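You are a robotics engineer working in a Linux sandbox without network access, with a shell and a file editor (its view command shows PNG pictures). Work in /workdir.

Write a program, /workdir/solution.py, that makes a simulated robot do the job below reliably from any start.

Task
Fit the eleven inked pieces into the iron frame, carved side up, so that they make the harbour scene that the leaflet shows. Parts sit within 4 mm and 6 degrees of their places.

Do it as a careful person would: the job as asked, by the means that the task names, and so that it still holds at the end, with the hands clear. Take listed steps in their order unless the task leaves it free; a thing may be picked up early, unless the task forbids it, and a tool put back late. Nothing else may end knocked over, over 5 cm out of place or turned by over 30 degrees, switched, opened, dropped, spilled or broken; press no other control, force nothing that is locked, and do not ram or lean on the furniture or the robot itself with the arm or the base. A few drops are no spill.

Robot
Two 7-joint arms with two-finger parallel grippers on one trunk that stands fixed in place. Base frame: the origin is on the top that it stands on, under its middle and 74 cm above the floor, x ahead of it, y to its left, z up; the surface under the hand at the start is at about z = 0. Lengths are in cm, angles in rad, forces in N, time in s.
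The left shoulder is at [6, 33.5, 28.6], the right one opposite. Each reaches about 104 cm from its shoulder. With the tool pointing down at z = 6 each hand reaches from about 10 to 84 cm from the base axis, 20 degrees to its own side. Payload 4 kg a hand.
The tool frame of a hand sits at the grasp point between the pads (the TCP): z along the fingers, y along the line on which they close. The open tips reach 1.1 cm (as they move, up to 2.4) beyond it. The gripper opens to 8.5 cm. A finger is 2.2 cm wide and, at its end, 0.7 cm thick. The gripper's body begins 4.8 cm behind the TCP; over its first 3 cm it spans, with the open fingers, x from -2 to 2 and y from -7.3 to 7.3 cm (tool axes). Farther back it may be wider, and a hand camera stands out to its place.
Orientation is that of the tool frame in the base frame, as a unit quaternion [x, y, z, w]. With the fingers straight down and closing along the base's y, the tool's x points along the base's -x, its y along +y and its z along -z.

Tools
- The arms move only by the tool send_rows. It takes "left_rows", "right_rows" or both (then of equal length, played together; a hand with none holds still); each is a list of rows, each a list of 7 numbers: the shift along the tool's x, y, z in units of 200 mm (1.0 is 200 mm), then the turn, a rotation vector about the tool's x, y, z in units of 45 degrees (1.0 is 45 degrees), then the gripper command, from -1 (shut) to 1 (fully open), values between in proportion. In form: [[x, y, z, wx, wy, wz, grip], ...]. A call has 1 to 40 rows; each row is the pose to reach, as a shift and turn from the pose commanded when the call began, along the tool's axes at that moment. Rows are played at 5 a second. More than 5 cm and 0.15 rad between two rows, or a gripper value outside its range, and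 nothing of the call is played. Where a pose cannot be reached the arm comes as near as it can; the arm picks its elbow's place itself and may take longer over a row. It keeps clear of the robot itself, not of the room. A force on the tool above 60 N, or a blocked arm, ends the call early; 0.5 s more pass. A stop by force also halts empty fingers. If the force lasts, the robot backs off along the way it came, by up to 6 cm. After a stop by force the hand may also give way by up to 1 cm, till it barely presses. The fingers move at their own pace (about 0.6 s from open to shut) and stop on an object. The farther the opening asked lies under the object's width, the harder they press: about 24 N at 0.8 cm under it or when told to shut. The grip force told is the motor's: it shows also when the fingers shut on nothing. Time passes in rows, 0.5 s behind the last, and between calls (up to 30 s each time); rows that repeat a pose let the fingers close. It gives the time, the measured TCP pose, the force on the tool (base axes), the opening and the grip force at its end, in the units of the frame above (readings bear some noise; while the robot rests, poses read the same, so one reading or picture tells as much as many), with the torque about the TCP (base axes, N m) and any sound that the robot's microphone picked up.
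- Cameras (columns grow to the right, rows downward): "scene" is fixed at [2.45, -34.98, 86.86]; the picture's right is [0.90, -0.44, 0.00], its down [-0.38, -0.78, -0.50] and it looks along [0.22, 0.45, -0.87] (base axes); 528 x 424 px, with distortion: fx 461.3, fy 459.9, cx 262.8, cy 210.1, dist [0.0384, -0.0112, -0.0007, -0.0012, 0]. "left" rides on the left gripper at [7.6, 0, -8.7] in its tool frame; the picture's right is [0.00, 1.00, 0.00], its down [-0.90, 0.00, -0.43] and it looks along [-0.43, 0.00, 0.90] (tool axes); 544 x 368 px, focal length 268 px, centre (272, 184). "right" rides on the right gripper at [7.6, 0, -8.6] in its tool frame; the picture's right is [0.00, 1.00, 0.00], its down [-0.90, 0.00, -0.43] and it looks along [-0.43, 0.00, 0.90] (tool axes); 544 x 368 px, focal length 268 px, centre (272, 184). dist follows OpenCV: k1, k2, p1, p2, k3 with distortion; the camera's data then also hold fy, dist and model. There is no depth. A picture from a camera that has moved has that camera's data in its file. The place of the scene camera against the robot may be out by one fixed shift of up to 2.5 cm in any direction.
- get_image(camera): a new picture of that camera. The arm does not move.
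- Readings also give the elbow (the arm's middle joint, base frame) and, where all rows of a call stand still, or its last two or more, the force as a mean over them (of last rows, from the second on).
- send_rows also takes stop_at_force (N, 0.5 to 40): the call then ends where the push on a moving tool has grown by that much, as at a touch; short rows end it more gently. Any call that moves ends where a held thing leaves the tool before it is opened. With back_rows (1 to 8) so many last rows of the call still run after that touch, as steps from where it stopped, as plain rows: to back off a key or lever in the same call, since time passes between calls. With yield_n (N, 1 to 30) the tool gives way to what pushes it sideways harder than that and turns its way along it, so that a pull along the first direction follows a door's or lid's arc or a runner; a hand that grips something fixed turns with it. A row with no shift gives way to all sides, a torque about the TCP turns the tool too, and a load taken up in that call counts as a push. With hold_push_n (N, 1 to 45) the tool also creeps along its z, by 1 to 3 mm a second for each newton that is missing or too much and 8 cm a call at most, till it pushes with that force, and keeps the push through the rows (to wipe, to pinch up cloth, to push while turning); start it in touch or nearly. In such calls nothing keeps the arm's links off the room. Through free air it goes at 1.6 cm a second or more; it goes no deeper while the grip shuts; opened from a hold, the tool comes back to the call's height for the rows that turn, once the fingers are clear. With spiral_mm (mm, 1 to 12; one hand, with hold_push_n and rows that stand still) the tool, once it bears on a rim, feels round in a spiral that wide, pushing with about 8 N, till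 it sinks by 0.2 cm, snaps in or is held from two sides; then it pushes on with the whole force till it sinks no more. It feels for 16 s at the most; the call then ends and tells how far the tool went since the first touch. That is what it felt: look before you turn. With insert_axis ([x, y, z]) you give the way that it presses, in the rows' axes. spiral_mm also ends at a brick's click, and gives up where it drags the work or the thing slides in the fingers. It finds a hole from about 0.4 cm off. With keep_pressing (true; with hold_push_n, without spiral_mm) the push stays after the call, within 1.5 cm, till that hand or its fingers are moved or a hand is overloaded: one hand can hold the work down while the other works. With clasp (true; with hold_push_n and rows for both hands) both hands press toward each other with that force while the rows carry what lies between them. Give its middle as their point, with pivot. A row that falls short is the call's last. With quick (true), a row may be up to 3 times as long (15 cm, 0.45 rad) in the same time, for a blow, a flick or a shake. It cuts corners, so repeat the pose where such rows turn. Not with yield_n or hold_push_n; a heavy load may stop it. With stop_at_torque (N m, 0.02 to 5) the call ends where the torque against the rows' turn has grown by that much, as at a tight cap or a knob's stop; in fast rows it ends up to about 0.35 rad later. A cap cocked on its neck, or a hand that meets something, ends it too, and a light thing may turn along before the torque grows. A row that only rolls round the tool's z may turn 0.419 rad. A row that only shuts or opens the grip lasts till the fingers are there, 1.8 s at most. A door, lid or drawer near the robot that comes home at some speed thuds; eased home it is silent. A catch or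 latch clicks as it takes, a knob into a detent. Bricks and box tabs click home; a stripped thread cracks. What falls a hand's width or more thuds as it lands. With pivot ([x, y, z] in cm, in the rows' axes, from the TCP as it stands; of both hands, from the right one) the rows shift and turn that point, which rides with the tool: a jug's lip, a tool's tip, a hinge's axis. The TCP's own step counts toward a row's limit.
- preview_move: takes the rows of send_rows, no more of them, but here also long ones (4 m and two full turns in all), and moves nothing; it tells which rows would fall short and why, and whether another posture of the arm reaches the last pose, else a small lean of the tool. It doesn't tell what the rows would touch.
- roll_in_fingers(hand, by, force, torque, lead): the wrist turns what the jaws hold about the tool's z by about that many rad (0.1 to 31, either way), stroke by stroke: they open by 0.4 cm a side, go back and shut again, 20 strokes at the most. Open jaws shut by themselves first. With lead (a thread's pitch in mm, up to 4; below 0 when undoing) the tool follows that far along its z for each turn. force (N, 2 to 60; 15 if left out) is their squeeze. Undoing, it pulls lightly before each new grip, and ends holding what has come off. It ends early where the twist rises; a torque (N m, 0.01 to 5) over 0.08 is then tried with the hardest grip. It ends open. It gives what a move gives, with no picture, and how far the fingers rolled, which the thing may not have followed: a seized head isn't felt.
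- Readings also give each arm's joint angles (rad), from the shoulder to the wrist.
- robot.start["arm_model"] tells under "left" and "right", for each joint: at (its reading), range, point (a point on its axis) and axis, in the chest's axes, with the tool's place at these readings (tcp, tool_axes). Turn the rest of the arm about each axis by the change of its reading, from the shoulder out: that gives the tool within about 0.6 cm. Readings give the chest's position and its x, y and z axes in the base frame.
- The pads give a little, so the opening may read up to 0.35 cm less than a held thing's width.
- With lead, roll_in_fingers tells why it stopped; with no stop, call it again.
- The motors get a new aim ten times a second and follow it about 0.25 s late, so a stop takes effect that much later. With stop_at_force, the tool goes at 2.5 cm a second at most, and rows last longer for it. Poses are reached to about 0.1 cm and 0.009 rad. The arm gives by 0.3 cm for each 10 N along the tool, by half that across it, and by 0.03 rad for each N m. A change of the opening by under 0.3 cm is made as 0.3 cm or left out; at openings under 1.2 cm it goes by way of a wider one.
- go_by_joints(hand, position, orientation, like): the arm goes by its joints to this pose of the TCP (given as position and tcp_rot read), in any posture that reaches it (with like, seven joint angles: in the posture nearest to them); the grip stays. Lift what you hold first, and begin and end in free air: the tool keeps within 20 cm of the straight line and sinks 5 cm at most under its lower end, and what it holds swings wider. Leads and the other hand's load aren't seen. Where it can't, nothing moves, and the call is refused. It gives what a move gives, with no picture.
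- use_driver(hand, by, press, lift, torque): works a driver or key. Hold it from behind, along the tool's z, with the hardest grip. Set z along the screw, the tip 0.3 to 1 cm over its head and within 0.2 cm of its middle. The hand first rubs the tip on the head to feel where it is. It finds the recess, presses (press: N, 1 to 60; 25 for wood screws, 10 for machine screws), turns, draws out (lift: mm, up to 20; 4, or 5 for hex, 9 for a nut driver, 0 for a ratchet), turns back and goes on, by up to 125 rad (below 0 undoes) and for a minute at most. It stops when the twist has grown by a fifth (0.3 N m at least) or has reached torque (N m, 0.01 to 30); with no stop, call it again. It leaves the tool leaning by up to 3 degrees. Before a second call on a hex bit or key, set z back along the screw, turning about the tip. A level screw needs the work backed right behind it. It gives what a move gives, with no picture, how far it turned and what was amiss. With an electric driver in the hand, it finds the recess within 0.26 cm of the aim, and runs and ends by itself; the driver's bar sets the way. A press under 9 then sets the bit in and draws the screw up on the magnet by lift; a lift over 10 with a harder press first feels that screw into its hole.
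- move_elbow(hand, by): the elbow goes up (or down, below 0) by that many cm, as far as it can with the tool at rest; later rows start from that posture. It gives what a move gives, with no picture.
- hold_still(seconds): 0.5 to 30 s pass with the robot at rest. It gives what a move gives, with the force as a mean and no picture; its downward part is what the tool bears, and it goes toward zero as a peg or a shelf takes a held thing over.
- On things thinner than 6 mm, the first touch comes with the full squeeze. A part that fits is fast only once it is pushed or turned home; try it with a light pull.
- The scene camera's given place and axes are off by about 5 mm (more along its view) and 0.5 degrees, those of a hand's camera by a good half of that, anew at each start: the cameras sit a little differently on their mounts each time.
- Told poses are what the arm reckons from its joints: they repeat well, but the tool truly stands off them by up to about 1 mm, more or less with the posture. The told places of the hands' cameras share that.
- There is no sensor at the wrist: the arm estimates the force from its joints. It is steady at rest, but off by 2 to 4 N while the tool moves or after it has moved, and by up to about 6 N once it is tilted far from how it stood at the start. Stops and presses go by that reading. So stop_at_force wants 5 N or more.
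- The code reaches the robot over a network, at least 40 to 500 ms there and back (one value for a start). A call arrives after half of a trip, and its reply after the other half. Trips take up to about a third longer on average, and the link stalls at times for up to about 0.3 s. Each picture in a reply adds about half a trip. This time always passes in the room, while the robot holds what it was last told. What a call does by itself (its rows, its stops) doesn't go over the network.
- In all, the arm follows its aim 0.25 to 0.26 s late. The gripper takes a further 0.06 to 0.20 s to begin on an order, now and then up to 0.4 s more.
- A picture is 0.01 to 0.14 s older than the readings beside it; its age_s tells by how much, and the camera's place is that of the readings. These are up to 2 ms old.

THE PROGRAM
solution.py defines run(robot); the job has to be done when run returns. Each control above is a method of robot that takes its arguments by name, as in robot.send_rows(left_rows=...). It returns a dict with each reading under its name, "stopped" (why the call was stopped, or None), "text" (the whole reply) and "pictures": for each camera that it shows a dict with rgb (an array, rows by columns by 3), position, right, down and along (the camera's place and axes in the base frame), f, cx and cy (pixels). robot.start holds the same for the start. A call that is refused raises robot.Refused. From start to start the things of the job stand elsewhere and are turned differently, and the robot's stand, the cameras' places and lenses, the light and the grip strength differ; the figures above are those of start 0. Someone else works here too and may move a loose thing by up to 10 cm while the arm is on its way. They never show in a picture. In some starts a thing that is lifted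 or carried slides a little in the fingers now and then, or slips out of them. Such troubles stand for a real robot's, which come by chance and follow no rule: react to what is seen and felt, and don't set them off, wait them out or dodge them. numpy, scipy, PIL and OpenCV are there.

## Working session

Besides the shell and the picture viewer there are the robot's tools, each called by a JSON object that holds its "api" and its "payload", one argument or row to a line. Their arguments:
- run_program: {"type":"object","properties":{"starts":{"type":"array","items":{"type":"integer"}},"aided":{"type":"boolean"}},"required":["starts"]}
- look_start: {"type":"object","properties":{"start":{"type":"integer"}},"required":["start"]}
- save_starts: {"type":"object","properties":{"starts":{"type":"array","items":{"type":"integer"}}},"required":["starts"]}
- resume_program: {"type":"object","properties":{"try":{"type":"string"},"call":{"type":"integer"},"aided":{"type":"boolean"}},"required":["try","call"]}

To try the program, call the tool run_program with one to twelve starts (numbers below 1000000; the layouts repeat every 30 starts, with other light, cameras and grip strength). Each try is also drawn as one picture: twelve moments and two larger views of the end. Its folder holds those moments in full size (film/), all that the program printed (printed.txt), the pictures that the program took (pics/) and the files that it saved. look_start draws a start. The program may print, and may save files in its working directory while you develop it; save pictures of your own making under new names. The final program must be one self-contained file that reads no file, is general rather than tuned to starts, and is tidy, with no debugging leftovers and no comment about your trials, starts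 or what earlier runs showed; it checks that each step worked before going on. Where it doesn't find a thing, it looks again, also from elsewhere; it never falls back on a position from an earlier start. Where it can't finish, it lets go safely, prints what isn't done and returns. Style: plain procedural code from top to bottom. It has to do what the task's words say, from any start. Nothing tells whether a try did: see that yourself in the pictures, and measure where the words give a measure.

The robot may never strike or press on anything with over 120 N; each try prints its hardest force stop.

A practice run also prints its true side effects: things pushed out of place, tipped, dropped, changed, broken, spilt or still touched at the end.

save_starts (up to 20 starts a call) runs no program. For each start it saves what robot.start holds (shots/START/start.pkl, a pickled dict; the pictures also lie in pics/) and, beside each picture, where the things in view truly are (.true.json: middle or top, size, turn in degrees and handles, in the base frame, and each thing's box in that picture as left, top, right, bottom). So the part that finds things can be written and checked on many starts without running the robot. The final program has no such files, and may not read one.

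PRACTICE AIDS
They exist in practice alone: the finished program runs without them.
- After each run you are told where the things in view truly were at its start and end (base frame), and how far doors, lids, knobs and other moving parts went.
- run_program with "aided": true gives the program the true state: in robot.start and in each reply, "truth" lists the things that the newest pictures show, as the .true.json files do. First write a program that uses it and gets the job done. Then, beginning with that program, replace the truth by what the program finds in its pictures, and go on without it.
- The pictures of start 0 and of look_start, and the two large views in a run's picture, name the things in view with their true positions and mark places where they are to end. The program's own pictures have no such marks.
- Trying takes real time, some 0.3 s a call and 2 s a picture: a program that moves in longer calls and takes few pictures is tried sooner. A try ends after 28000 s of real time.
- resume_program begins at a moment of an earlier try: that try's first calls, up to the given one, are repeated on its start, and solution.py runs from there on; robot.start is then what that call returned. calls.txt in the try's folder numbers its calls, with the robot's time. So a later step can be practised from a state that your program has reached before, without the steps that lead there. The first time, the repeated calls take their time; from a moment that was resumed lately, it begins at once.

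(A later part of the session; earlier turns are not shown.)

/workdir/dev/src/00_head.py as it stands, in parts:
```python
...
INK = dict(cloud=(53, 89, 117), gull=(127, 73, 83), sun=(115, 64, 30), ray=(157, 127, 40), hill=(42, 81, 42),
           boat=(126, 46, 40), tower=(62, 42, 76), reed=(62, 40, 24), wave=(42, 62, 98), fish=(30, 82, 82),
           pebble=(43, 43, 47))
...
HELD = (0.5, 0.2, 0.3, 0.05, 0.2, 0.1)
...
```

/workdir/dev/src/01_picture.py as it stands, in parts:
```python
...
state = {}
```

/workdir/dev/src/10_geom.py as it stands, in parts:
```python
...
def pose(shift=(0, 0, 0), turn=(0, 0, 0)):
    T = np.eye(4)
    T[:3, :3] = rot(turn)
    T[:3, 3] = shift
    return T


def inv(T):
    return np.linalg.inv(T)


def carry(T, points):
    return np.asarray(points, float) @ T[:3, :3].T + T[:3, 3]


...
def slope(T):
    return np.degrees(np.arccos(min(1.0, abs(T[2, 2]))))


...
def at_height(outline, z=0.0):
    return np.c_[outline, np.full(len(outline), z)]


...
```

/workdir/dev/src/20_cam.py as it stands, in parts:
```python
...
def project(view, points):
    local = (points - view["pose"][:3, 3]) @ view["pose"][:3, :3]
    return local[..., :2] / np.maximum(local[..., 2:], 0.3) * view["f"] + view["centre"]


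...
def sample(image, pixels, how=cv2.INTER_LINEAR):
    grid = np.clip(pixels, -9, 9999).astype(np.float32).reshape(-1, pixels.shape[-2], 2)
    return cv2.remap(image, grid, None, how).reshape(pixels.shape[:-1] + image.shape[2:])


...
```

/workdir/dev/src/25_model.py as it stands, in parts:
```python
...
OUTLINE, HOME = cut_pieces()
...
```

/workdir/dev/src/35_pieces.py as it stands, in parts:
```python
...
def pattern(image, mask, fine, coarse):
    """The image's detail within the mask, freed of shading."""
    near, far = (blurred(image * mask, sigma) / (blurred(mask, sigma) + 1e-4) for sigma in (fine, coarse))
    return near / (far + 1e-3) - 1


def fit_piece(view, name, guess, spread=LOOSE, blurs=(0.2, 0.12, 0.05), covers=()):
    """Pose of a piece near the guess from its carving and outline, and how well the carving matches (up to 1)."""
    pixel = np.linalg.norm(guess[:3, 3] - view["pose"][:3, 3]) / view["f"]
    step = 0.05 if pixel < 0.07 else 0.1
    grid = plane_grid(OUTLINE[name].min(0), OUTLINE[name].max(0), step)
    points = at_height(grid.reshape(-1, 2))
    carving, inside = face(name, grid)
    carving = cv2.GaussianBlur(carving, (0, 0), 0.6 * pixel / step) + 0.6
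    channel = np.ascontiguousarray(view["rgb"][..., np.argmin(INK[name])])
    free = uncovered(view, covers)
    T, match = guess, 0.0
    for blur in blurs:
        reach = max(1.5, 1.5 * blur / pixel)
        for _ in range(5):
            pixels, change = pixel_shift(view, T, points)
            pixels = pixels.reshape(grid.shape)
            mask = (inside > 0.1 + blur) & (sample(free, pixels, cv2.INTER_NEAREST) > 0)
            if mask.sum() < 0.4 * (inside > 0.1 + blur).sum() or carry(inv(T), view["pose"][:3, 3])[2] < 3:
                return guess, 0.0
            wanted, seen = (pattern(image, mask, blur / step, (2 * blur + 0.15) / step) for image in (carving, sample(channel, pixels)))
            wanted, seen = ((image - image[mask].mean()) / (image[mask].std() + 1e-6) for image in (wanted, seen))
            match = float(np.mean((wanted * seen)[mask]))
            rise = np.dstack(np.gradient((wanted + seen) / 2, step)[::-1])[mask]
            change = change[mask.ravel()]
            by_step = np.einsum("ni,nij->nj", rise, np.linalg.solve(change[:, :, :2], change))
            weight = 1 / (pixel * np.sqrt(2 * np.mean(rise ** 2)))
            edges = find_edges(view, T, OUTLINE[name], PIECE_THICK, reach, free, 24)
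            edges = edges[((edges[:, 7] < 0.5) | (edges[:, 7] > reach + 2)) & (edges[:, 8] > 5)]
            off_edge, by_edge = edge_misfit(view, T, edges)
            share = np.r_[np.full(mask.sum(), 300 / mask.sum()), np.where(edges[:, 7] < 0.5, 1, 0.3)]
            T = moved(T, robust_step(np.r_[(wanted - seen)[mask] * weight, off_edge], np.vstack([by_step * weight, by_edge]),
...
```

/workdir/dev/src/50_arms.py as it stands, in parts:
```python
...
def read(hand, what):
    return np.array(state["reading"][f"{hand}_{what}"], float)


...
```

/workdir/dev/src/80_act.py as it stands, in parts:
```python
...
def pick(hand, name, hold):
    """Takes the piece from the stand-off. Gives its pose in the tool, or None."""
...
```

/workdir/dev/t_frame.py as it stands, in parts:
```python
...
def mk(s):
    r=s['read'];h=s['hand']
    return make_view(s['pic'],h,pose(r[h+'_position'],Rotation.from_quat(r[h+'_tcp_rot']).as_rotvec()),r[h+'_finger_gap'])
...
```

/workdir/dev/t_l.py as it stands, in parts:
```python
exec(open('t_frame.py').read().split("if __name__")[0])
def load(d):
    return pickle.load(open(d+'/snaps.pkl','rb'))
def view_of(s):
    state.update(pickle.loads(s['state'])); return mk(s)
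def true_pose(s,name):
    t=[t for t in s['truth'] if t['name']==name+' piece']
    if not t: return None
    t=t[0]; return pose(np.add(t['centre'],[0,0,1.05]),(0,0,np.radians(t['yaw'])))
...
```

View /workdir/dev/a.png

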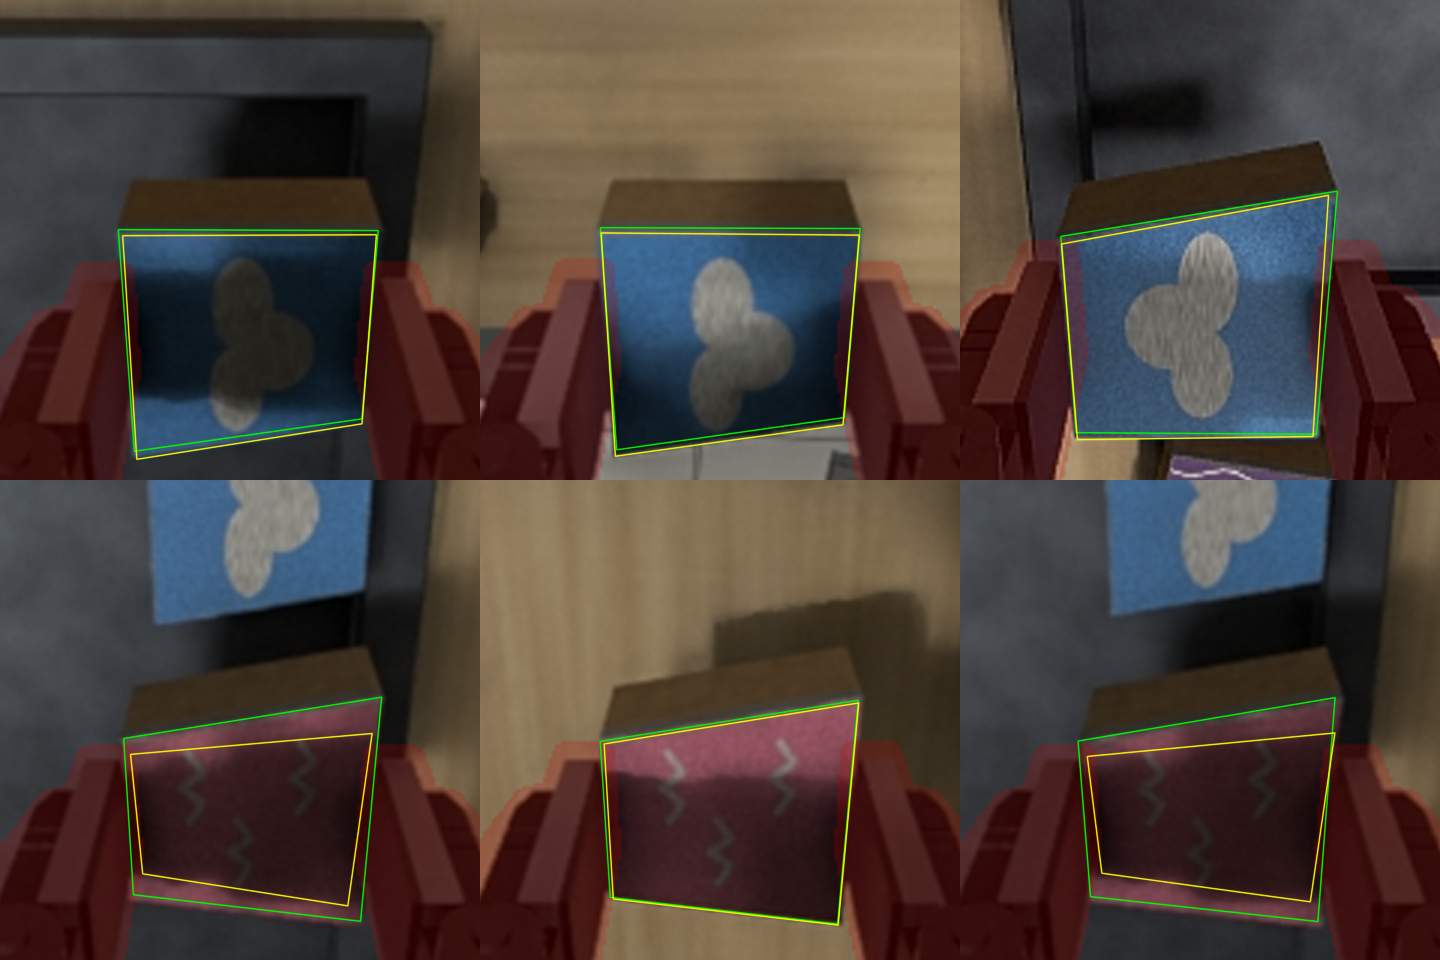

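```bash
cd /workdir/dev; python - <<'E'
import glob,pickle,json
ks=set()
for f in sorted(glob.glob('../shots/*/start.pkl')):
    s=pickle.load(open(f,'rb'))
    ks.add(tuple((h,tuple(sorted(k for k in s['pictures'][h] if k not in('rgb','position','right','down','along')))) for h in('left','right')))
print(ks)
E
grep -h "see_load\|OFF\|STOP\|SOUND\|fit_in" ../runs/008_start0/log.txt | grep -v gull | cut -c1-210 | sed 's/  */ /g' | head -70;  grep -h "see_load\|OFF\|STOP\|SOUND" ../runs/008_start5/log.txt | grep -v gull | cut -c1-210 | sed 's/  */ /g'
```

```text
{(('left', ('age_s', 'cx', 'cy', 'f')), ('right', ('age_s', 'cx', 'cy', 'f')))}
 145.3 fit_in cloud
 200.6 see_load view cloud <-0.22 0.01 1.49 h180.0 s0.2> -> None 
 200.6 see_load view cloud <-0.22 0.01 1.49 h180.0 s0.2> -> None 
 208.1 see_load view cloud <-0.22 0.01 1.49 h180.0 s0.2> -> <-0.28 0.02 1.66 h-179.8 s1.2> delta <0.06 0.01 -0.16 h-0.2 s1.1> mid [47.63 24.99 6.22] true ([47.5, 25.0, 6.2], 0.0, 0)
 243.4 see_load view cloud <0.21 -0.01 1.48 h-0.2 s0.2> -> <-0.02 -0.06 1.60 h-0.4 s2.4> delta <-0.23 0.06 -0.12 h0.2 s2.5> mid [39.06 15.01 6.23] true ([39.0, 14.7, 6.5], -90.0, 0)
 252.2 see_piece view cloud -> True <39.24 14.82 3.36 h-89.4 s0.3> true ([39.2, 14.7, 2.4], -90.0, 0) OFF <0.26 -0.00 -0.03 h0.3 s0.4>
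 252.2 fit_in -> True 
 295.6 STOP call 105 go_by_joints stopped (right hand): the held thing left the tool; the commanded pose is now the measured one
 351.3 STOP call 142 send_rows stopped in row 5 (right hand): the force on the tool changed by as much as was asked; the commanded pose now lies on the row's line, as far along as the tool go
 421.2 STOP call 193 go_by_joints stopped (right hand): the held thing left the tool; the commanded pose is now the measured one
 448.8 STOP call 209 send_rows stopped in row 5 (right hand): the force on the tool changed by as much as was asked; the commanded pose now lies on the row's line, as far along as the tool go
 658.4 fit_in -> False 
 658.4 fit_in sun
 679.5 see_load view sun <0.15 0.05 1.53 h-0.2 s0.2> -> <0.17 -0.01 1.55 h-0.1 s0.5> delta <0.02 0.06 -0.02 h-0.1 s0.6> mid [39.16 6.15 6.35] true ([39.1, 6.0, 6.4], -90.0, 0)
 688.2 see_piece view sun -> True <39.30 6.82 3.40 h-89.3 s0.5> true ([39.2, 6.8, 2.4], -90.0, 0) OFF <-0.01 0.06 0.01 h0.4 s0.4>
 688.2 fit_in -> True 
 688.2 fit_in ray
 710.5 see_load view ray <-0.26 0.00 1.51 h-0.1 s0.2> -> <-0.41 -0.06 1.77 h-0.3 s0.1> delta <-0.15 0.06 -0.26 h0.2 s0.2> mid [39.05 2.46 6.07] true ([39.0, 2.4, 6.1], -90.0, 0)
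 719.2 see_piece view ray -> True <39.22 2.98 3.42 h-89.8 s0.6> true ([39.2, 2.9, 2.4], -90.0, 0) OFF <0.05 -0.03 0.04 h-0.1 s0.6>
 719.2 fit_in -> True 
 719.2 fit_in hill
 755.5 see_load view hill <-0.52 0.02 1.06 h-179.9 s11.9> -> <-0.47 -0.06 1.01 h179.9 s12.0> delta <-0.05 -0.08 0.04 h0.2 s0.2> mid [27.43 32.41 7.02] true ([27.3, 32.4, 6.9], 138.0, 0)
 758.1 see_load view hill <-0.47 -0.06 1.01 h179.9 s12.0> -> <-0.52 -0.04 1.06 h-180.0 s11.9> delta <0.06 0.02 -0.04 h-0.1 s0.1> mid [27.57 24.99 6.41] true ([27.5, 25.0, 6.4], 138.0, 0)
 801.4 see_load view hill <-0.24 0.03 1.50 h-179.8 s0.3> -> <-0.28 0.02 1.51 h-179.9 s0.1> delta <0.04 -0.01 -0.01 h0.0 s0.2> mid [34.76 14. 6.35] true ([34.7, 14.0, 6.2], -90.0, 0)
 809.4 see_piece view hill -> True <35.00 14.44 3.59 h-90.1 s0.3> true ([34.9, 14.4, 2.4], -90.0, 0) OFF <-0.10 -0.06 0.19 h0.1 s0.4>
 809.4 fit_in -> True 
 809.4 fit_in boat
 825.0 see_load view boat <-0.05 -0.02 1.46 h-180.0 s0.2> -> <-0.15 0.05 1.50 h-179.9 s0.7> delta <0.10 0.07 -0.04 h-0.0 s0.5> mid [34.76 8.56 6.27] true ([34.7, 8.6, 6.1], -90.0, 0)
 833.1 see_piece view boat -> True <35.01 9.14 3.64 h-90.0 s0.4> true ([35.0, 9.1, 2.4], -90.0, 0) OFF <-0.15 -0.04 0.21 h0.0 s0.3>
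 833.1 fit_in -> True 
 833.1 fit_in tower
 857.4 see_load view tower <-0.19 -0.03 1.54 h-0.0 s0.2> -> <-0.30 -0.02 1.51 h-0.2 s0.8> delta <-0.11 -0.02 0.03 h0.2 s0.7> mid [34.73 3.33 6.36] true ([34.7, 3.3, 6.4], -90.0, 0)
 865.6 see_piece view tower -> True <35.09 3.76 3.35 h-89.7 s2.2> true ([35.1, 3.7, 2.4], -90.0, 0) OFF <-0.06 0.04 -0.04 h-0.1 s2.1>
 865.6 fit_in -> True 
 865.6 fit_in reed
 880.0 STOP call 491 go_by_joints stopped (left hand): the held thing left the tool; the commanded pose is now the measured one
 898.5 see_load view reed <0.26 -0.00 1.46 h-0.3 s0.1> -> <0.17 -0.08 1.53 h-0.4 s0.4> delta <-0.10 0.08 -0.07 h0.2 s0.5> mid [30.49 14.9 6.25] true ([30.4, 14.8, 6.2], -90.0, 0)
 906.6 see_piece view reed -> True <30.91 15.04 3.44 h-89.9 s0.2> true ([30.8, 15.0, 2.4], -90.0, 0) OFF <0.02 0.00 0.03 h-0.2 s0.3>
 906.6 fit_in -> True 
 906.6 fit_in wave
 929.4 see_load view wave <0.11 0.01 1.48 h179.9 s0.3> -> <0.08 0.07 1.52 h179.8 s0.3> delta <0.03 0.06 -0.03 h0.1 s0.3> mid [30.58 10.85 6.31] true ([30.5, 10.8, 6.3], -90.0, 1)
 937.5 see_piece view wave -> True <30.88 11.27 3.48 h-89.6 s1.1> true ([30.8, 11.2, 2.4], -90.0, 0) OFF <-0.02 -0.01 0.06 h0.0 s1.1>
 937.5 fit_in -> True 
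 937.5 fit_in fish
 961.9 see_load view fish <-0.05 0.06 1.47 h179.8 s0.2> -> <-0.02 0.03 1.50 h179.9 s0.8> delta <-0.02 -0.03 -0.03 h-0.1 s1.0> mid [30.5 6.52 6.3 ] true ([30.5, 6.5, 6.3], -90.0, 0)
 970.1 see_piece view fish -> True <30.92 6.99 3.48 h-89.2 s1.2> true ([30.9, 7.0, 2.4], -90.0, 0) OFF <-0.05 0.05 0.06 h0.5 s1.2>
 970.1 fit_in -> True 
 970.1 fit_in pebble
 991.8 see_load view pebble <-0.23 0.02 1.50 h-0.2 s0.3> -> <-0.32 -0.06 1.50 h-0.2 s0.3> delta <-0.10 0.08 -0.01 h0.0 s0.3> mid [30.63 2.66 6.33] true ([30.6, 2.6, 6.3], -90.0, 0)
1000.1 see_piece view pebble -> True <30.91 2.95 3.44 h-90.2 s0.8> true ([30.9, 2.9, 2.4], -90.0, 0) OFF <0.02 0.06 0.02 h-0.5 s0.8>
1000.1 fit_in -> True 
 202.1 see_load view cloud <0.18 -0.01 1.49 h0.2 s0.3> -> <0.02 -0.03 1.78 h-0.1 s2.1> delta <-0.16 0.02 -0.29 h0.3 s2.3> mid [33.49 14.57 6.1 ] true ([33.5, 14.4, 6.2], -90.0, 0)
 209.3 see_piece view cloud -> True <33.75 14.54 3.58 h-90.4 s0.7> true ([33.8, 14.6, 2.4], -90.0, 0) OFF <0.17 0.02 0.15 h-0.1 s0.6>
 578.6 see_load view sun <0.19 -0.02 1.50 h0.1 s0.3> -> <0.13 -0.04 1.57 h-0.3 s0.5> delta <-0.06 0.02 -0.08 h0.4 s0.4> mid [33.61 5.96 6.27] true ([33.5, 6.0, 6.2], -90.0, 0)
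 585.8 see_piece view sun -> True <33.82 6.47 3.55 h-90.4 s0.6> true ([33.7, 6.5, 2.4], -90.0, 0) OFF <0.02 -0.01 0.16 h-0.1 s0.3>
 624.2 see_load view ray <-0.28 0.00 1.44 h-0.2 s0.2> -> <-0.21 -0.03 1.56 h-0.1 s0.7> delta <0.07 0.03 -0.12 h-0.0 s0.9> mid [33.48 2.04 6.19] true ([33.5, 2.1, 6.1], -90.0, 0)
 631.4 see_piece view ray -> True <33.64 2.59 3.58 h-90.3 s0.2> true ([33.7, 2.7, 2.4], -90.0, 0) OFF <0.07 -0.02 0.17 h0.0 s0.2>
 655.5 see_load view hill <0.29 0.21 0.71 h83.5 s11.9> -> <0.18 0.29 0.87 h84.4 s12.5> delta <0.08 -0.09 -0.17 h-0.9 s0.6> mid [22.8 34.97 6.84] true ([22.8, 35.0, 6.8], 5.0, 0)
 657.8 see_load view hill <0.18 0.29 0.87 h84.4 s12.5> -> <0.17 0.30 0.87 h84.1 s12.5> delta <0.01 -0.01 -0.00 h0.2 s0.5> mid [24.03 24.55 6.46] true ([24.0, 24.6, 6.4], 5.0, 0)
 681.5 see_load view hill <-0.25 0.02 1.49 h-180.0 s0.2> -> <-0.17 0.06 1.46 h-179.9 s0.5> delta <-0.08 0.05 0.03 h-0.0 s0.4> mid [29.23 13.89 6.38] true ([29.2, 13.8, 6.2], -90.0, 0)
 688.1 see_piece view hill -> True <29.76 14.27 3.67 h-90.0 s0.1> true ([29.7, 14.2, 2.4], -90.0, 0) OFF <-0.14 0.08 0.24 h0.4 s0.3>
 708.7 see_load view boat <-0.01 -0.02 1.49 h0.2 s0.0> -> <0.00 -0.06 1.41 h-0.1 s0.4> delta <0.02 0.04 0.08 h0.3 s0.4> mid [29.26 8.34 6.39] true ([29.2, 8.4, 6.3], -90.0, 0)
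 715.3 see_piece view boat -> True <29.71 8.64 3.76 h-90.3 s1.0> true ([29.6, 8.8, 2.4], -90.0, 0) OFF <0.06 0.05 0.34 h-0.1 s1.2>
 748.4 see_load view tower <0.50 -0.03 1.08 h179.9 s11.8> -> <0.48 -0.03 1.09 h179.9 s11.5> delta <0.01 0.00 -0.01 h-0.0 s0.5> mid [31.38 31.47 7.01] true ([31.3, 31.5, 7.0], 79.0, 0)
 750.6 see_load view tower <0.48 -0.03 1.09 h179.9 s11.5> -> <0.45 -0.06 1.02 h179.9 s11.4> delta <0.04 -0.04 0.06 h-0.0 s0.3> mid [30.09 24.56 6.48] true ([30.0, 24.6, 6.4], 34.0, 0)
 777.5 see_load view tower <0.24 0.01 1.45 h179.9 s0.3> -> <0.28 0.03 1.44 h179.3 s1.1> delta <-0.04 0.02 0.01 h0.6 s0.9> mid [29.26 2.94 6.36] true ([29.2, 3.0, 6.3], -90.0, 0)
 784.4 see_piece view tower -> True <29.64 3.30 3.34 h-91.1 s1.9> true ([29.6, 3.4, 2.4], -91.0, 0) OFF <0.00 0.01 -0.06 h-0.9 s2.1>
 802.9 see_load view reed <-0.23 0.02 1.52 h-179.9 s0.2> -> <-0.39 0.07 1.59 h-179.9 s0.4> delta <0.16 0.05 -0.07 h0.0 s0.5> mid [25.07 14.28 6.34] true ([25.0, 14.3, 6.3], -90.0, 0)
 809.7 see_piece view reed -> True <25.57 14.78 3.56 h-90.1 s0.9> true ([25.5, 14.7, 2.4], -90.0, 0) OFF <-0.01 0.07 0.13 h-0.0 s0.9>
 829.9 see_load view wave <-0.02 -0.01 1.50 h-0.1 s0.2> -> <-0.02 -0.03 1.50 h-0.1 s0.4> delta <-0.00 0.01 -0.01 h-0.1 s0.3> mid [25. 10.57 6.4 ] true ([25.1, 10.6, 6.3], -90.0, 0)
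 836.3 see_piece view wave -> True <25.33 10.97 3.53 h-90.2 s1.7> true ([25.4, 11.0, 2.4], -90.0, 0) OFF <-0.04 -0.02 0.08 h-0.0 s1.6>
 861.3 see_load view fish <0.01 -0.01 1.53 h-0.2 s0.3> -> <0.04 0.00 1.54 h-0.1 s0.6> delta <0.03 -0.01 -0.01 h-0.1 s0.5> mid [24.98 6.25 6.42] true ([25.0, 6.2, 6.3], -90.0, 0)
 868.1 see_piece view fish -> True <25.28 6.65 3.52 h-90.4 s1.1> true ([25.4, 6.7, 2.4], -91.0, 0) OFF <0.04 -0.03 0.08 h-0.2 s0.9>
 887.1 see_load view pebble <0.24 -0.02 1.51 h179.7 s0.3> -> <0.13 -0.01 1.47 h-179.9 s0.4> delta <0.11 0.01 0.04 h-0.4 s0.3> mid [25.04 2.11 6.39] true ([25.1, 2.2, 6.3], -91.0, 0)
 893.5 see_piece view pebble -> True <25.25 2.63 3.42 h-90.0 s0.9> true ([25.3, 2.8, 2.4], -90.0, 0) OFF <0.01 -0.04 -0.01 h0.2 s1.1>
```

```bash
cd /workdir/dev; python - <<'E'
import pickle,numpy as np
np.set_printoptions(precision=2,suppress=True)
c=pickle.load(open('cal1.pkl','rb'))
for k,v in c.items(): print(k,v['left'][:3],v['right'][:3])
E
grep calibrate ../runs/008*/log.txt | cut -c1-200
cat > t_b.py <<'E'
exec(open('t_l.py').read().split("if __name__")[0].replace('.split("if __name__")','.split("if __nam"+"e__")')) if 0 else None
E
sed -i 's/split("if __name__")/split("if __nam"+"e__")/' t_l.py
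cat > t_b.py <<'E'
from t_l import *
import t_l,collections
def items():
    cal=pickle.load(open('cal1.pkl','rb'))
    for d in sorted(glob.glob('../runs/00[78]_*')):
        S=load(d); seen=collections.Counter()
        for i,s in enumerate(S):
            if 'state' in s: 
                if i<20: continue
                v=view_of(s)
            else: state['mount']=cal[d]; v=mk(s)
            for t in s['truth']:
                if not t['name'].endswith(' piece') or t['tilt']>0: continue
                n=t['name'][:-6]; T=true_pose(s,n); z=[a for a in(2.1,3.0,3.4) if abs(a-T[2,3])<.08]
                if not z: continue
                T[2,3]=z[0]; r=np.linalg.norm(T[:3,3]-v['pose'][:3,3]); p=project(v,carry(T,at_height(OUTLINE[n])))
                if r>24 or p.min()<5 or p[:,0].max()>538 or p[:,1].max()>362: continue
                if sample(v['free'],p[None],cv2.INTER_NEAREST).min()==0: continue
                if seen[n,v['hand']]>=4: continue
                seen[n,v['hand']]+=1
                yield d[8:],i,v,n,T,r
if __name__=='__main__':
    R=[]
    for d,i,v,n,T,r in items():
        F,m=fit_piece(v,n,T); R.append((d,v['hand'],n,r,m,F[2,3]-T[2,3],slope(F),i))
    for key in (lambda x:x[:2],lambda x:x[2],lambda x:int(x[3]/3)*3):
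        for k in sorted(set(map(key,R))):
            a=np.array([x[3:7] for x in R if key(x)==k]); print(k,len(a),'range %.0f match %.2f min %.2f dz %.2f +- %.2f slope %.1f'%(a[:,0].mean(),np.median(a[:,1]),a[:,1].min(),np.median(a[:,2]),1.5*np.median(abs(a[:,2]-np.median(a[:,2]))),np.median(a[:,3])))
E
time python t_b.py
```

```text
../runs/006_start0 [ 0.1   0.31 -0.65] [-0.06 -0.14 -0.98]
../runs/007_start13 [ 0.1  -0.21 -0.31] [-0.23 -0.21  0.28]
../runs/007_start19 [ 0.15  0.03 -0.28] [-0.12 -0.08 -0.18]
../runs/007_start26 [-0.17  0.01 -0.31] [ 0.07 -0.11  0.58]
../runs/007_start3 [0.12 0.13 0.25] [-0.36 -0.31  0.1 ]
../runs/007_start5 [ 0.17  0.24 -0.63] [ 0.05 -0.23 -0.4 ]
../runs/007_start7 [-0.05 -0.11 -0.16] [0.05 0.07 0.37]
../runs/008_start0/log.txt: 103.7    calibrate right <35.26 8.63 2.20 h-90.0 s0.0> -> True [-0.12 -0.13 -1.  ] [-0.08 -0.09 -0.11] <35.05 9.00 2.20 h-90.0 s0.1>
../runs/008_start0/log.txt: 145.3    calibrate left <35.26 8.63 2.20 h-90.0 s0.0> -> True [ 0.06  0.29 -0.65] [-0.03  0.1  -0.02] <35.07 9.03 2.20 h-89.7 s0.1>
../runs/008_start5/log.txt:  93.6    calibrate right <29.81 8.27 2.20 h-90.0 s0.0> -> True [ 0.12 -0.24 -0.39] [-0.29 -0.21 -0.17] <29.65 8.74 2.20 h-90.2 s0.2>
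../runs/008_start5/log.txt: 155.8    calibrate left <29.81 8.27 2.20 h-90.0 s0.0> -> True [ 0.2   0.31 -0.65] [-0.1  -0.17  0.  ] <29.50 8.69 2.20 h-90.2 s0.2>
('007_start13', 'left') 1 range 22 match 0.94 min 0.94 dz 0.13 +- 0.00 slope 0.2
('007_start13', 'right') 5 range 17 match 0.96 min 0.94 dz 0.02 +- 0.04 slope 0.7
('007_start19', 'left') 2 range 16 match 0.99 min 0.99 dz 0.17 +- 0.15 slope 1.9
('007_start19', 'right') 5 range 18 match 0.97 min 0.96 dz 0.05 +- 0.05 slope 0.3
('007_start26', 'left') 5 range 16 match 0.98 min 0.96 dz 0.10 +- 0.03 slope 0.8
('007_start26', 'right') 4 range 16 match 0.97 min 0.96 dz 0.01 +- 0.03 slope 0.6
('007_start3', 'left') 2 range 18 match 0.97 min 0.97 dz 0.01 +- 0.05 slope 0.2
('007_start3', 'right') 4 range 16 match 0.96 min 0.94 dz 0.08 +- 0.04 slope 0.6
('007_start5', 'left') 4 range 16 match 0.98 min 0.96 dz 0.11 +- 0.03 slope 1.6
('007_start5', 'right') 4 range 17 match 0.97 min 0.95 dz 0.11 +- 0.05 slope 1.1
('007_start7', 'left') 6 range 17 match 0.98 min 0.96 dz 0.06 +- 0.03 slope 1.0
('007_start7', 'right') 5 range 18 match 0.98 min 0.96 dz 0.10 +- 0.09 slope 0.9
('008_start0', 'left') 38 range 19 match 0.96 min 0.39 dz 0.03 +- 0.06 slope 0.6
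('008_start0', 'right') 36 range 20 match 0.97 min 0.75 dz 0.12 +- 0.05 slope 0.6
('008_start5', 'left') 39 range 19 match 0.96 min 0.20 dz 0.14 +- 0.06 slope 0.9
('008_start5', 'right') 40 range 19 match 0.95 min 0.15 dz 0.15 +- 0.10 slope 0.9
boat 27 range 18 match 0.97 min 0.54 dz 0.10 +- 0.07 slope 0.8
cloud 18 range 19 match 0.97 min 0.15 dz 0.05 +- 0.14 slope 0.6
fish 21 range 19 match 0.97 min 0.39 dz 0.11 +- 0.05 slope 0.9
gull 12 range 19 match 0.92 min 0.70 dz 0.08 +- 0.10 slope 0.7
hill 15 range 18 match 0.97 min 0.96 dz 0.09 +- 0.09 slope 0.7
pebble 15 range 20 match 0.96 min 0.92 dz 0.12 +- 0.06 slope 0.3
ray 15 range 19 match 0.94 min 0.89 dz 0.18 +- 0.12 slope 0.6
reed 26 range 18 match 0.96 min 0.94 dz 0.07 +- 0.09 slope 0.5
sun 16 range 20 match 0.97 min 0.44 dz 0.11 +- 0.06 slope 0.5
tower 13 range 19 match 0.97 min 0.94 dz 0.00 +- 0.07 slope 1.4
wave 22 range 19 match 0.98 min 0.40 dz 0.08 +- 0.04 slope 1.4
12 11 range 15 match 0.96 min 0.94 dz 0.04 +- 0.05 slope 0.6
15 70 range 17 match 0.97 min 0.85 dz 0.09 +- 0.07 slope 0.8
18 77 range 19 match 0.96 min 0.15 dz 0.12 +- 0.11 slope 0.7
21 42 range 22 match 0.96 min 0.91 dz 0.09 +- 0.08 slope 0.4
real	0m11.777s
user	0m11.630s
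sys	0m0.336s
```

```bash
cd /workdir/dev; python - <<'E'
import re
s=open('src/35_pieces.py').read()
s=s.replace('''    channel = np.ascontiguousarray(view["rgb"][..., np.argmin(INK[name])])
''','''    weak, strong = (view["rgb"][..., pick(INK[name])] + 4 for pick in (np.argmin, np.argmax))
    channels = [weak, weak / strong][state.get('ch',slice(0,2))]
''')
s=s.replace('''            wanted, seen = (pattern(image, mask, blur / step, (2 * blur + 0.15) / step) for image in (carving, sample(channel, pixels)))
            wanted, seen = ((image - image[mask].mean()) / (image[mask].std() + 1e-6) for image in (wanted, seen))
            match = float(np.mean((wanted * seen)[mask]))
''','''            images = [pattern(image, mask, blur / step, (2 * blur + 0.15) / step)
                      for image in (carving, *(sample(channel, pixels) for channel in channels))]
            wanted, *images = ((image - image[mask].mean()) / (image[mask].std() + 1e-6) for image in images)
            match, seen = max(((float(np.mean((wanted * image)[mask])), image) for image in images), key=lambda pair: pair[0])
''')
open('src/35_pieces.py','w').write(s)
E
cat > t_i.py <<'E'
from t_l import *
import re
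def held(pat='../runs/008*'):
    for d in sorted(glob.glob(pat)):
        S=load(d); i=None
        for line in open(d+'/log.txt'):
            m=re.search(r'picture (\d+)',line)
            if m: i=int(m[1])
            m=re.search(r'see_load view (\w+)',line)
            if m:
                s=S[i]; t=[t for t in s['truth'] if t['name']==m[1]+' piece']
                if t: yield d[8:],i,view_of(s),m[1],true_pose(s,m[1]),t[0]['tilt']
if __name__=='__main__':
    R=[];g=0
    for d,i,v,n,T,tilt in held():
        if n=='gull':
            g+=1
            if g%8: continue
        out=[]
        G=v['tool']@pose((0.1,0,-.15))@inv(v['tool'])@T
        for ch in (slice(0,1),slice(1,2),slice(0,2)):
            state['ch']=ch
            F,m=fit_piece(v,n,G,HELD); e=(inv(v['tool'])@F)@[0,0,-1.05,1]-(inv(v['tool'])@T)@[0,0,-1.05,1]; out+=[m,*e[:3],slope(F)]
        print('%s %3d %-5s %-6s %d '%(d[4:],i,v['hand'],n,tilt),' | '.join('%.2f %5.2f %5.2f %5.2f %3.1f'%tuple(out[k:k+5]) for k in(0,5,10)))
E
python t_i.py
```

```text
start0  21 right cloud  0  0.73 -0.24  0.01  0.12 2.2 | 0.99 -0.11  0.03 -0.01 0.5 | 0.99 -0.11  0.03 -0.01 0.5
start0  22 right cloud  0  0.73 -0.20  0.02  0.06 1.8 | 0.98 -0.10  0.04 -0.04 0.4 | 0.98 -0.10  0.04 -0.04 0.4
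start0  23 right cloud  0  0.90 -0.12 -0.01 -0.03 0.8 | 0.99 -0.05 -0.01 -0.11 0.3 | 0.99 -0.05 -0.01 -0.11 0.3
start0  26 left  cloud  0  0.90 -0.30 -0.06  0.25 2.2 | 0.99 -0.24 -0.04  0.17 1.0 | 0.99 -0.24 -0.04  0.17 1.0
start0  43 right gull   0  0.33 -0.47  0.11  0.81 13.4 | 0.96 -0.02  0.04 -0.09 0.4 | 0.96 -0.02  0.04 -0.09 0.4
start0  57 right gull   0  0.33 -0.23  0.04  0.67 15.0 | 0.97  0.00  0.05 -0.05 0.5 | 0.97  0.00  0.05 -0.05 0.5
start0  71 right gull   0  0.34 -0.37  0.03  0.69 13.1 | 0.97 -0.08  0.01 -0.05 0.4 | 0.97 -0.08  0.01 -0.05 0.4
start0  83 right gull   0  0.73 -0.14 -0.06  0.10 0.8 | 0.98 -0.03 -0.04 -0.03 0.2 | 0.98 -0.03 -0.04 -0.03 0.2
start0  97 right gull   0  0.34 -0.31  0.09  0.59 13.5 | 0.97 -0.05  0.06 -0.14 0.3 | 0.97 -0.05  0.06 -0.14 0.3
start0 106 left  sun    0  0.96 -0.15 -0.06  0.05 0.6 | 0.98 -0.13 -0.05  0.03 0.4 | 0.98 -0.13 -0.05  0.03 0.4
start0 109 left  ray    0  0.90 -0.06 -0.05  0.03 0.1 | 0.98 -0.03 -0.05 -0.00 0.1 | 0.98 -0.03 -0.05 -0.00 0.1
start0 112 left  hill   0  0.95  0.06 -0.10 -0.14 0.2 | 0.97  0.09 -0.09 -0.18 0.2 | 0.97  0.09 -0.09 -0.18 0.2
start0 113 left  hill   0  0.94  0.06 -0.04 -0.03 0.2 | 0.97  0.08 -0.04 -0.06 0.1 | 0.97  0.08 -0.04 -0.06 0.1
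start0 116 right hill   0  0.93  0.00  0.06 -0.15 0.2 | 0.97  0.04  0.06 -0.20 0.5 | 0.97  0.04  0.06 -0.20 0.5
start0 119 right boat   0  0.94 -0.04  0.06 -0.16 0.5 | 0.98  0.01  0.06 -0.22 0.1 | 0.98  0.01  0.06 -0.22 0.1
start0 122 left  tower  0  0.94 -0.03 -0.03  0.04 0.8 | 0.97 -0.03 -0.03  0.04 0.9 | 0.97 -0.03 -0.03  0.04 0.9
start0 127 left  reed   0  0.96 -0.10 -0.09 -0.05 0.6 | 0.96 -0.09 -0.09 -0.07 0.5 | 0.96 -0.09 -0.09 -0.07 0.5
start0 130 left  wave   1  0.97  0.05  0.08 -0.02 0.5 | 0.99  0.05  0.08 -0.02 0.5 | 0.99  0.05  0.08 -0.02 0.5
start0 133 left  fish   0  0.96  0.02 -0.00 -0.00 1.0 | 0.97  0.02  0.00 -0.01 0.9 | 0.97  0.02  0.00 -0.01 0.9
start0 136 left  pebble 0  0.96 -0.05 -0.03 -0.04 0.2 | 0.95 -0.03 -0.02 -0.07 0.1 | 0.96 -0.05 -0.03 -0.04 0.2
start5  21 left  cloud  0  0.88 -0.17  0.01  0.10 2.4 | 0.98 -0.08  0.04 -0.02 0.3 | 0.98 -0.08  0.04 -0.02 0.3
start5  29 left  gull   0  0.71 -0.11  0.12  0.04 0.6 | 0.97  0.01  0.12 -0.11 0.5 | 0.97  0.01  0.12 -0.11 0.5
start5  41 left  gull   0  0.66 -0.02  0.02  0.01 0.8 | 0.97  0.08  0.03 -0.10 0.1 | 0.97  0.08  0.03 -0.10 0.1
start5  55 left  gull   0  0.71 -0.06  0.05  0.03 0.9 | 0.97  0.06  0.05 -0.12 0.7 | 0.97  0.06  0.05 -0.12 0.7
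start5  69 left  gull   0  0.70 -0.05  0.05  0.06 0.4 | 0.97  0.08  0.06 -0.10 0.4 | 0.97  0.08  0.06 -0.10 0.4
start5  81 left  gull   0  0.65 -0.02  0.00  0.04 0.9 | 0.97  0.09  0.01 -0.09 0.1 | 0.97  0.09  0.01 -0.09 0.1
start5  95 left  gull   0  0.69 -0.04  0.08  0.08 0.7 | 0.97  0.09  0.08 -0.09 0.3 | 0.97  0.09  0.08 -0.09 0.3
start5 104 right sun    0  0.92  0.04 -0.11 -0.08 0.7 | 0.96  0.05 -0.11 -0.10 0.6 | 0.96  0.05 -0.11 -0.10 0.6
start5 107 left  ray    0  0.89  0.06  0.02 -0.09 0.8 | 0.96  0.08  0.03 -0.11 0.8 | 0.96  0.08  0.03 -0.11 0.8
start5 110 right hill   0  0.97 -0.02  0.01 -0.05 0.6 | 0.96  0.02  0.01 -0.09 0.5 | 0.97 -0.02  0.01 -0.05 0.6
start5 111 right hill   0  0.97 -0.04  0.04 -0.07 0.5 | 0.96 -0.02  0.03 -0.10 0.2 | 0.97 -0.04  0.04 -0.07 0.5
start5 114 right hill   0  0.94  0.10  0.03 -0.18 0.3 | 0.95  0.15  0.04 -0.25 0.5 | 0.95  0.15  0.04 -0.25 0.5
start5 117 right boat   0  0.96  0.06 -0.06 -0.09 0.5 | 0.97  0.10 -0.07 -0.13 0.4 | 0.97  0.10 -0.07 -0.13 0.4
start5 120 left  tower  0  0.92  0.02 -0.08 -0.00 0.5 | 0.96  0.01 -0.08 -0.01 0.7 | 0.96  0.01 -0.08 -0.01 0.7
start5 121 left  tower  0  0.95 -0.04 -0.08 -0.09 0.3 | 0.96 -0.04 -0.08 -0.09 0.7 | 0.96 -0.04 -0.08 -0.09 0.7
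start5 124 right tower  0  0.95 -0.06  0.06 -0.06 0.7 | 0.95 -0.05  0.07 -0.06 1.0 | 0.95 -0.05  0.07 -0.06 1.0
start5 127 right reed   0  0.95 -0.02  0.07 -0.05 0.5 | 0.95  0.00  0.08 -0.07 0.4 | 0.95  0.00  0.08 -0.07 0.4
start5 130 left  wave   0  0.97  0.03  0.10 -0.10 0.3 | 0.97  0.04  0.11 -0.11 0.2 | 0.97  0.04  0.11 -0.11 0.2
start5 133 left  fish   0  0.97 -0.05  0.02 -0.12 0.5 | 0.96 -0.03  0.03 -0.14 0.5 | 0.97 -0.05  0.02 -0.12 0.5
start5 136 left  pebble 0  0.97 -0.09 -0.05 -0.09 0.5 | 0.75 -0.05 -0.07 -0.10 1.3 | 0.97 -0.09 -0.05 -0.09 0.5
```

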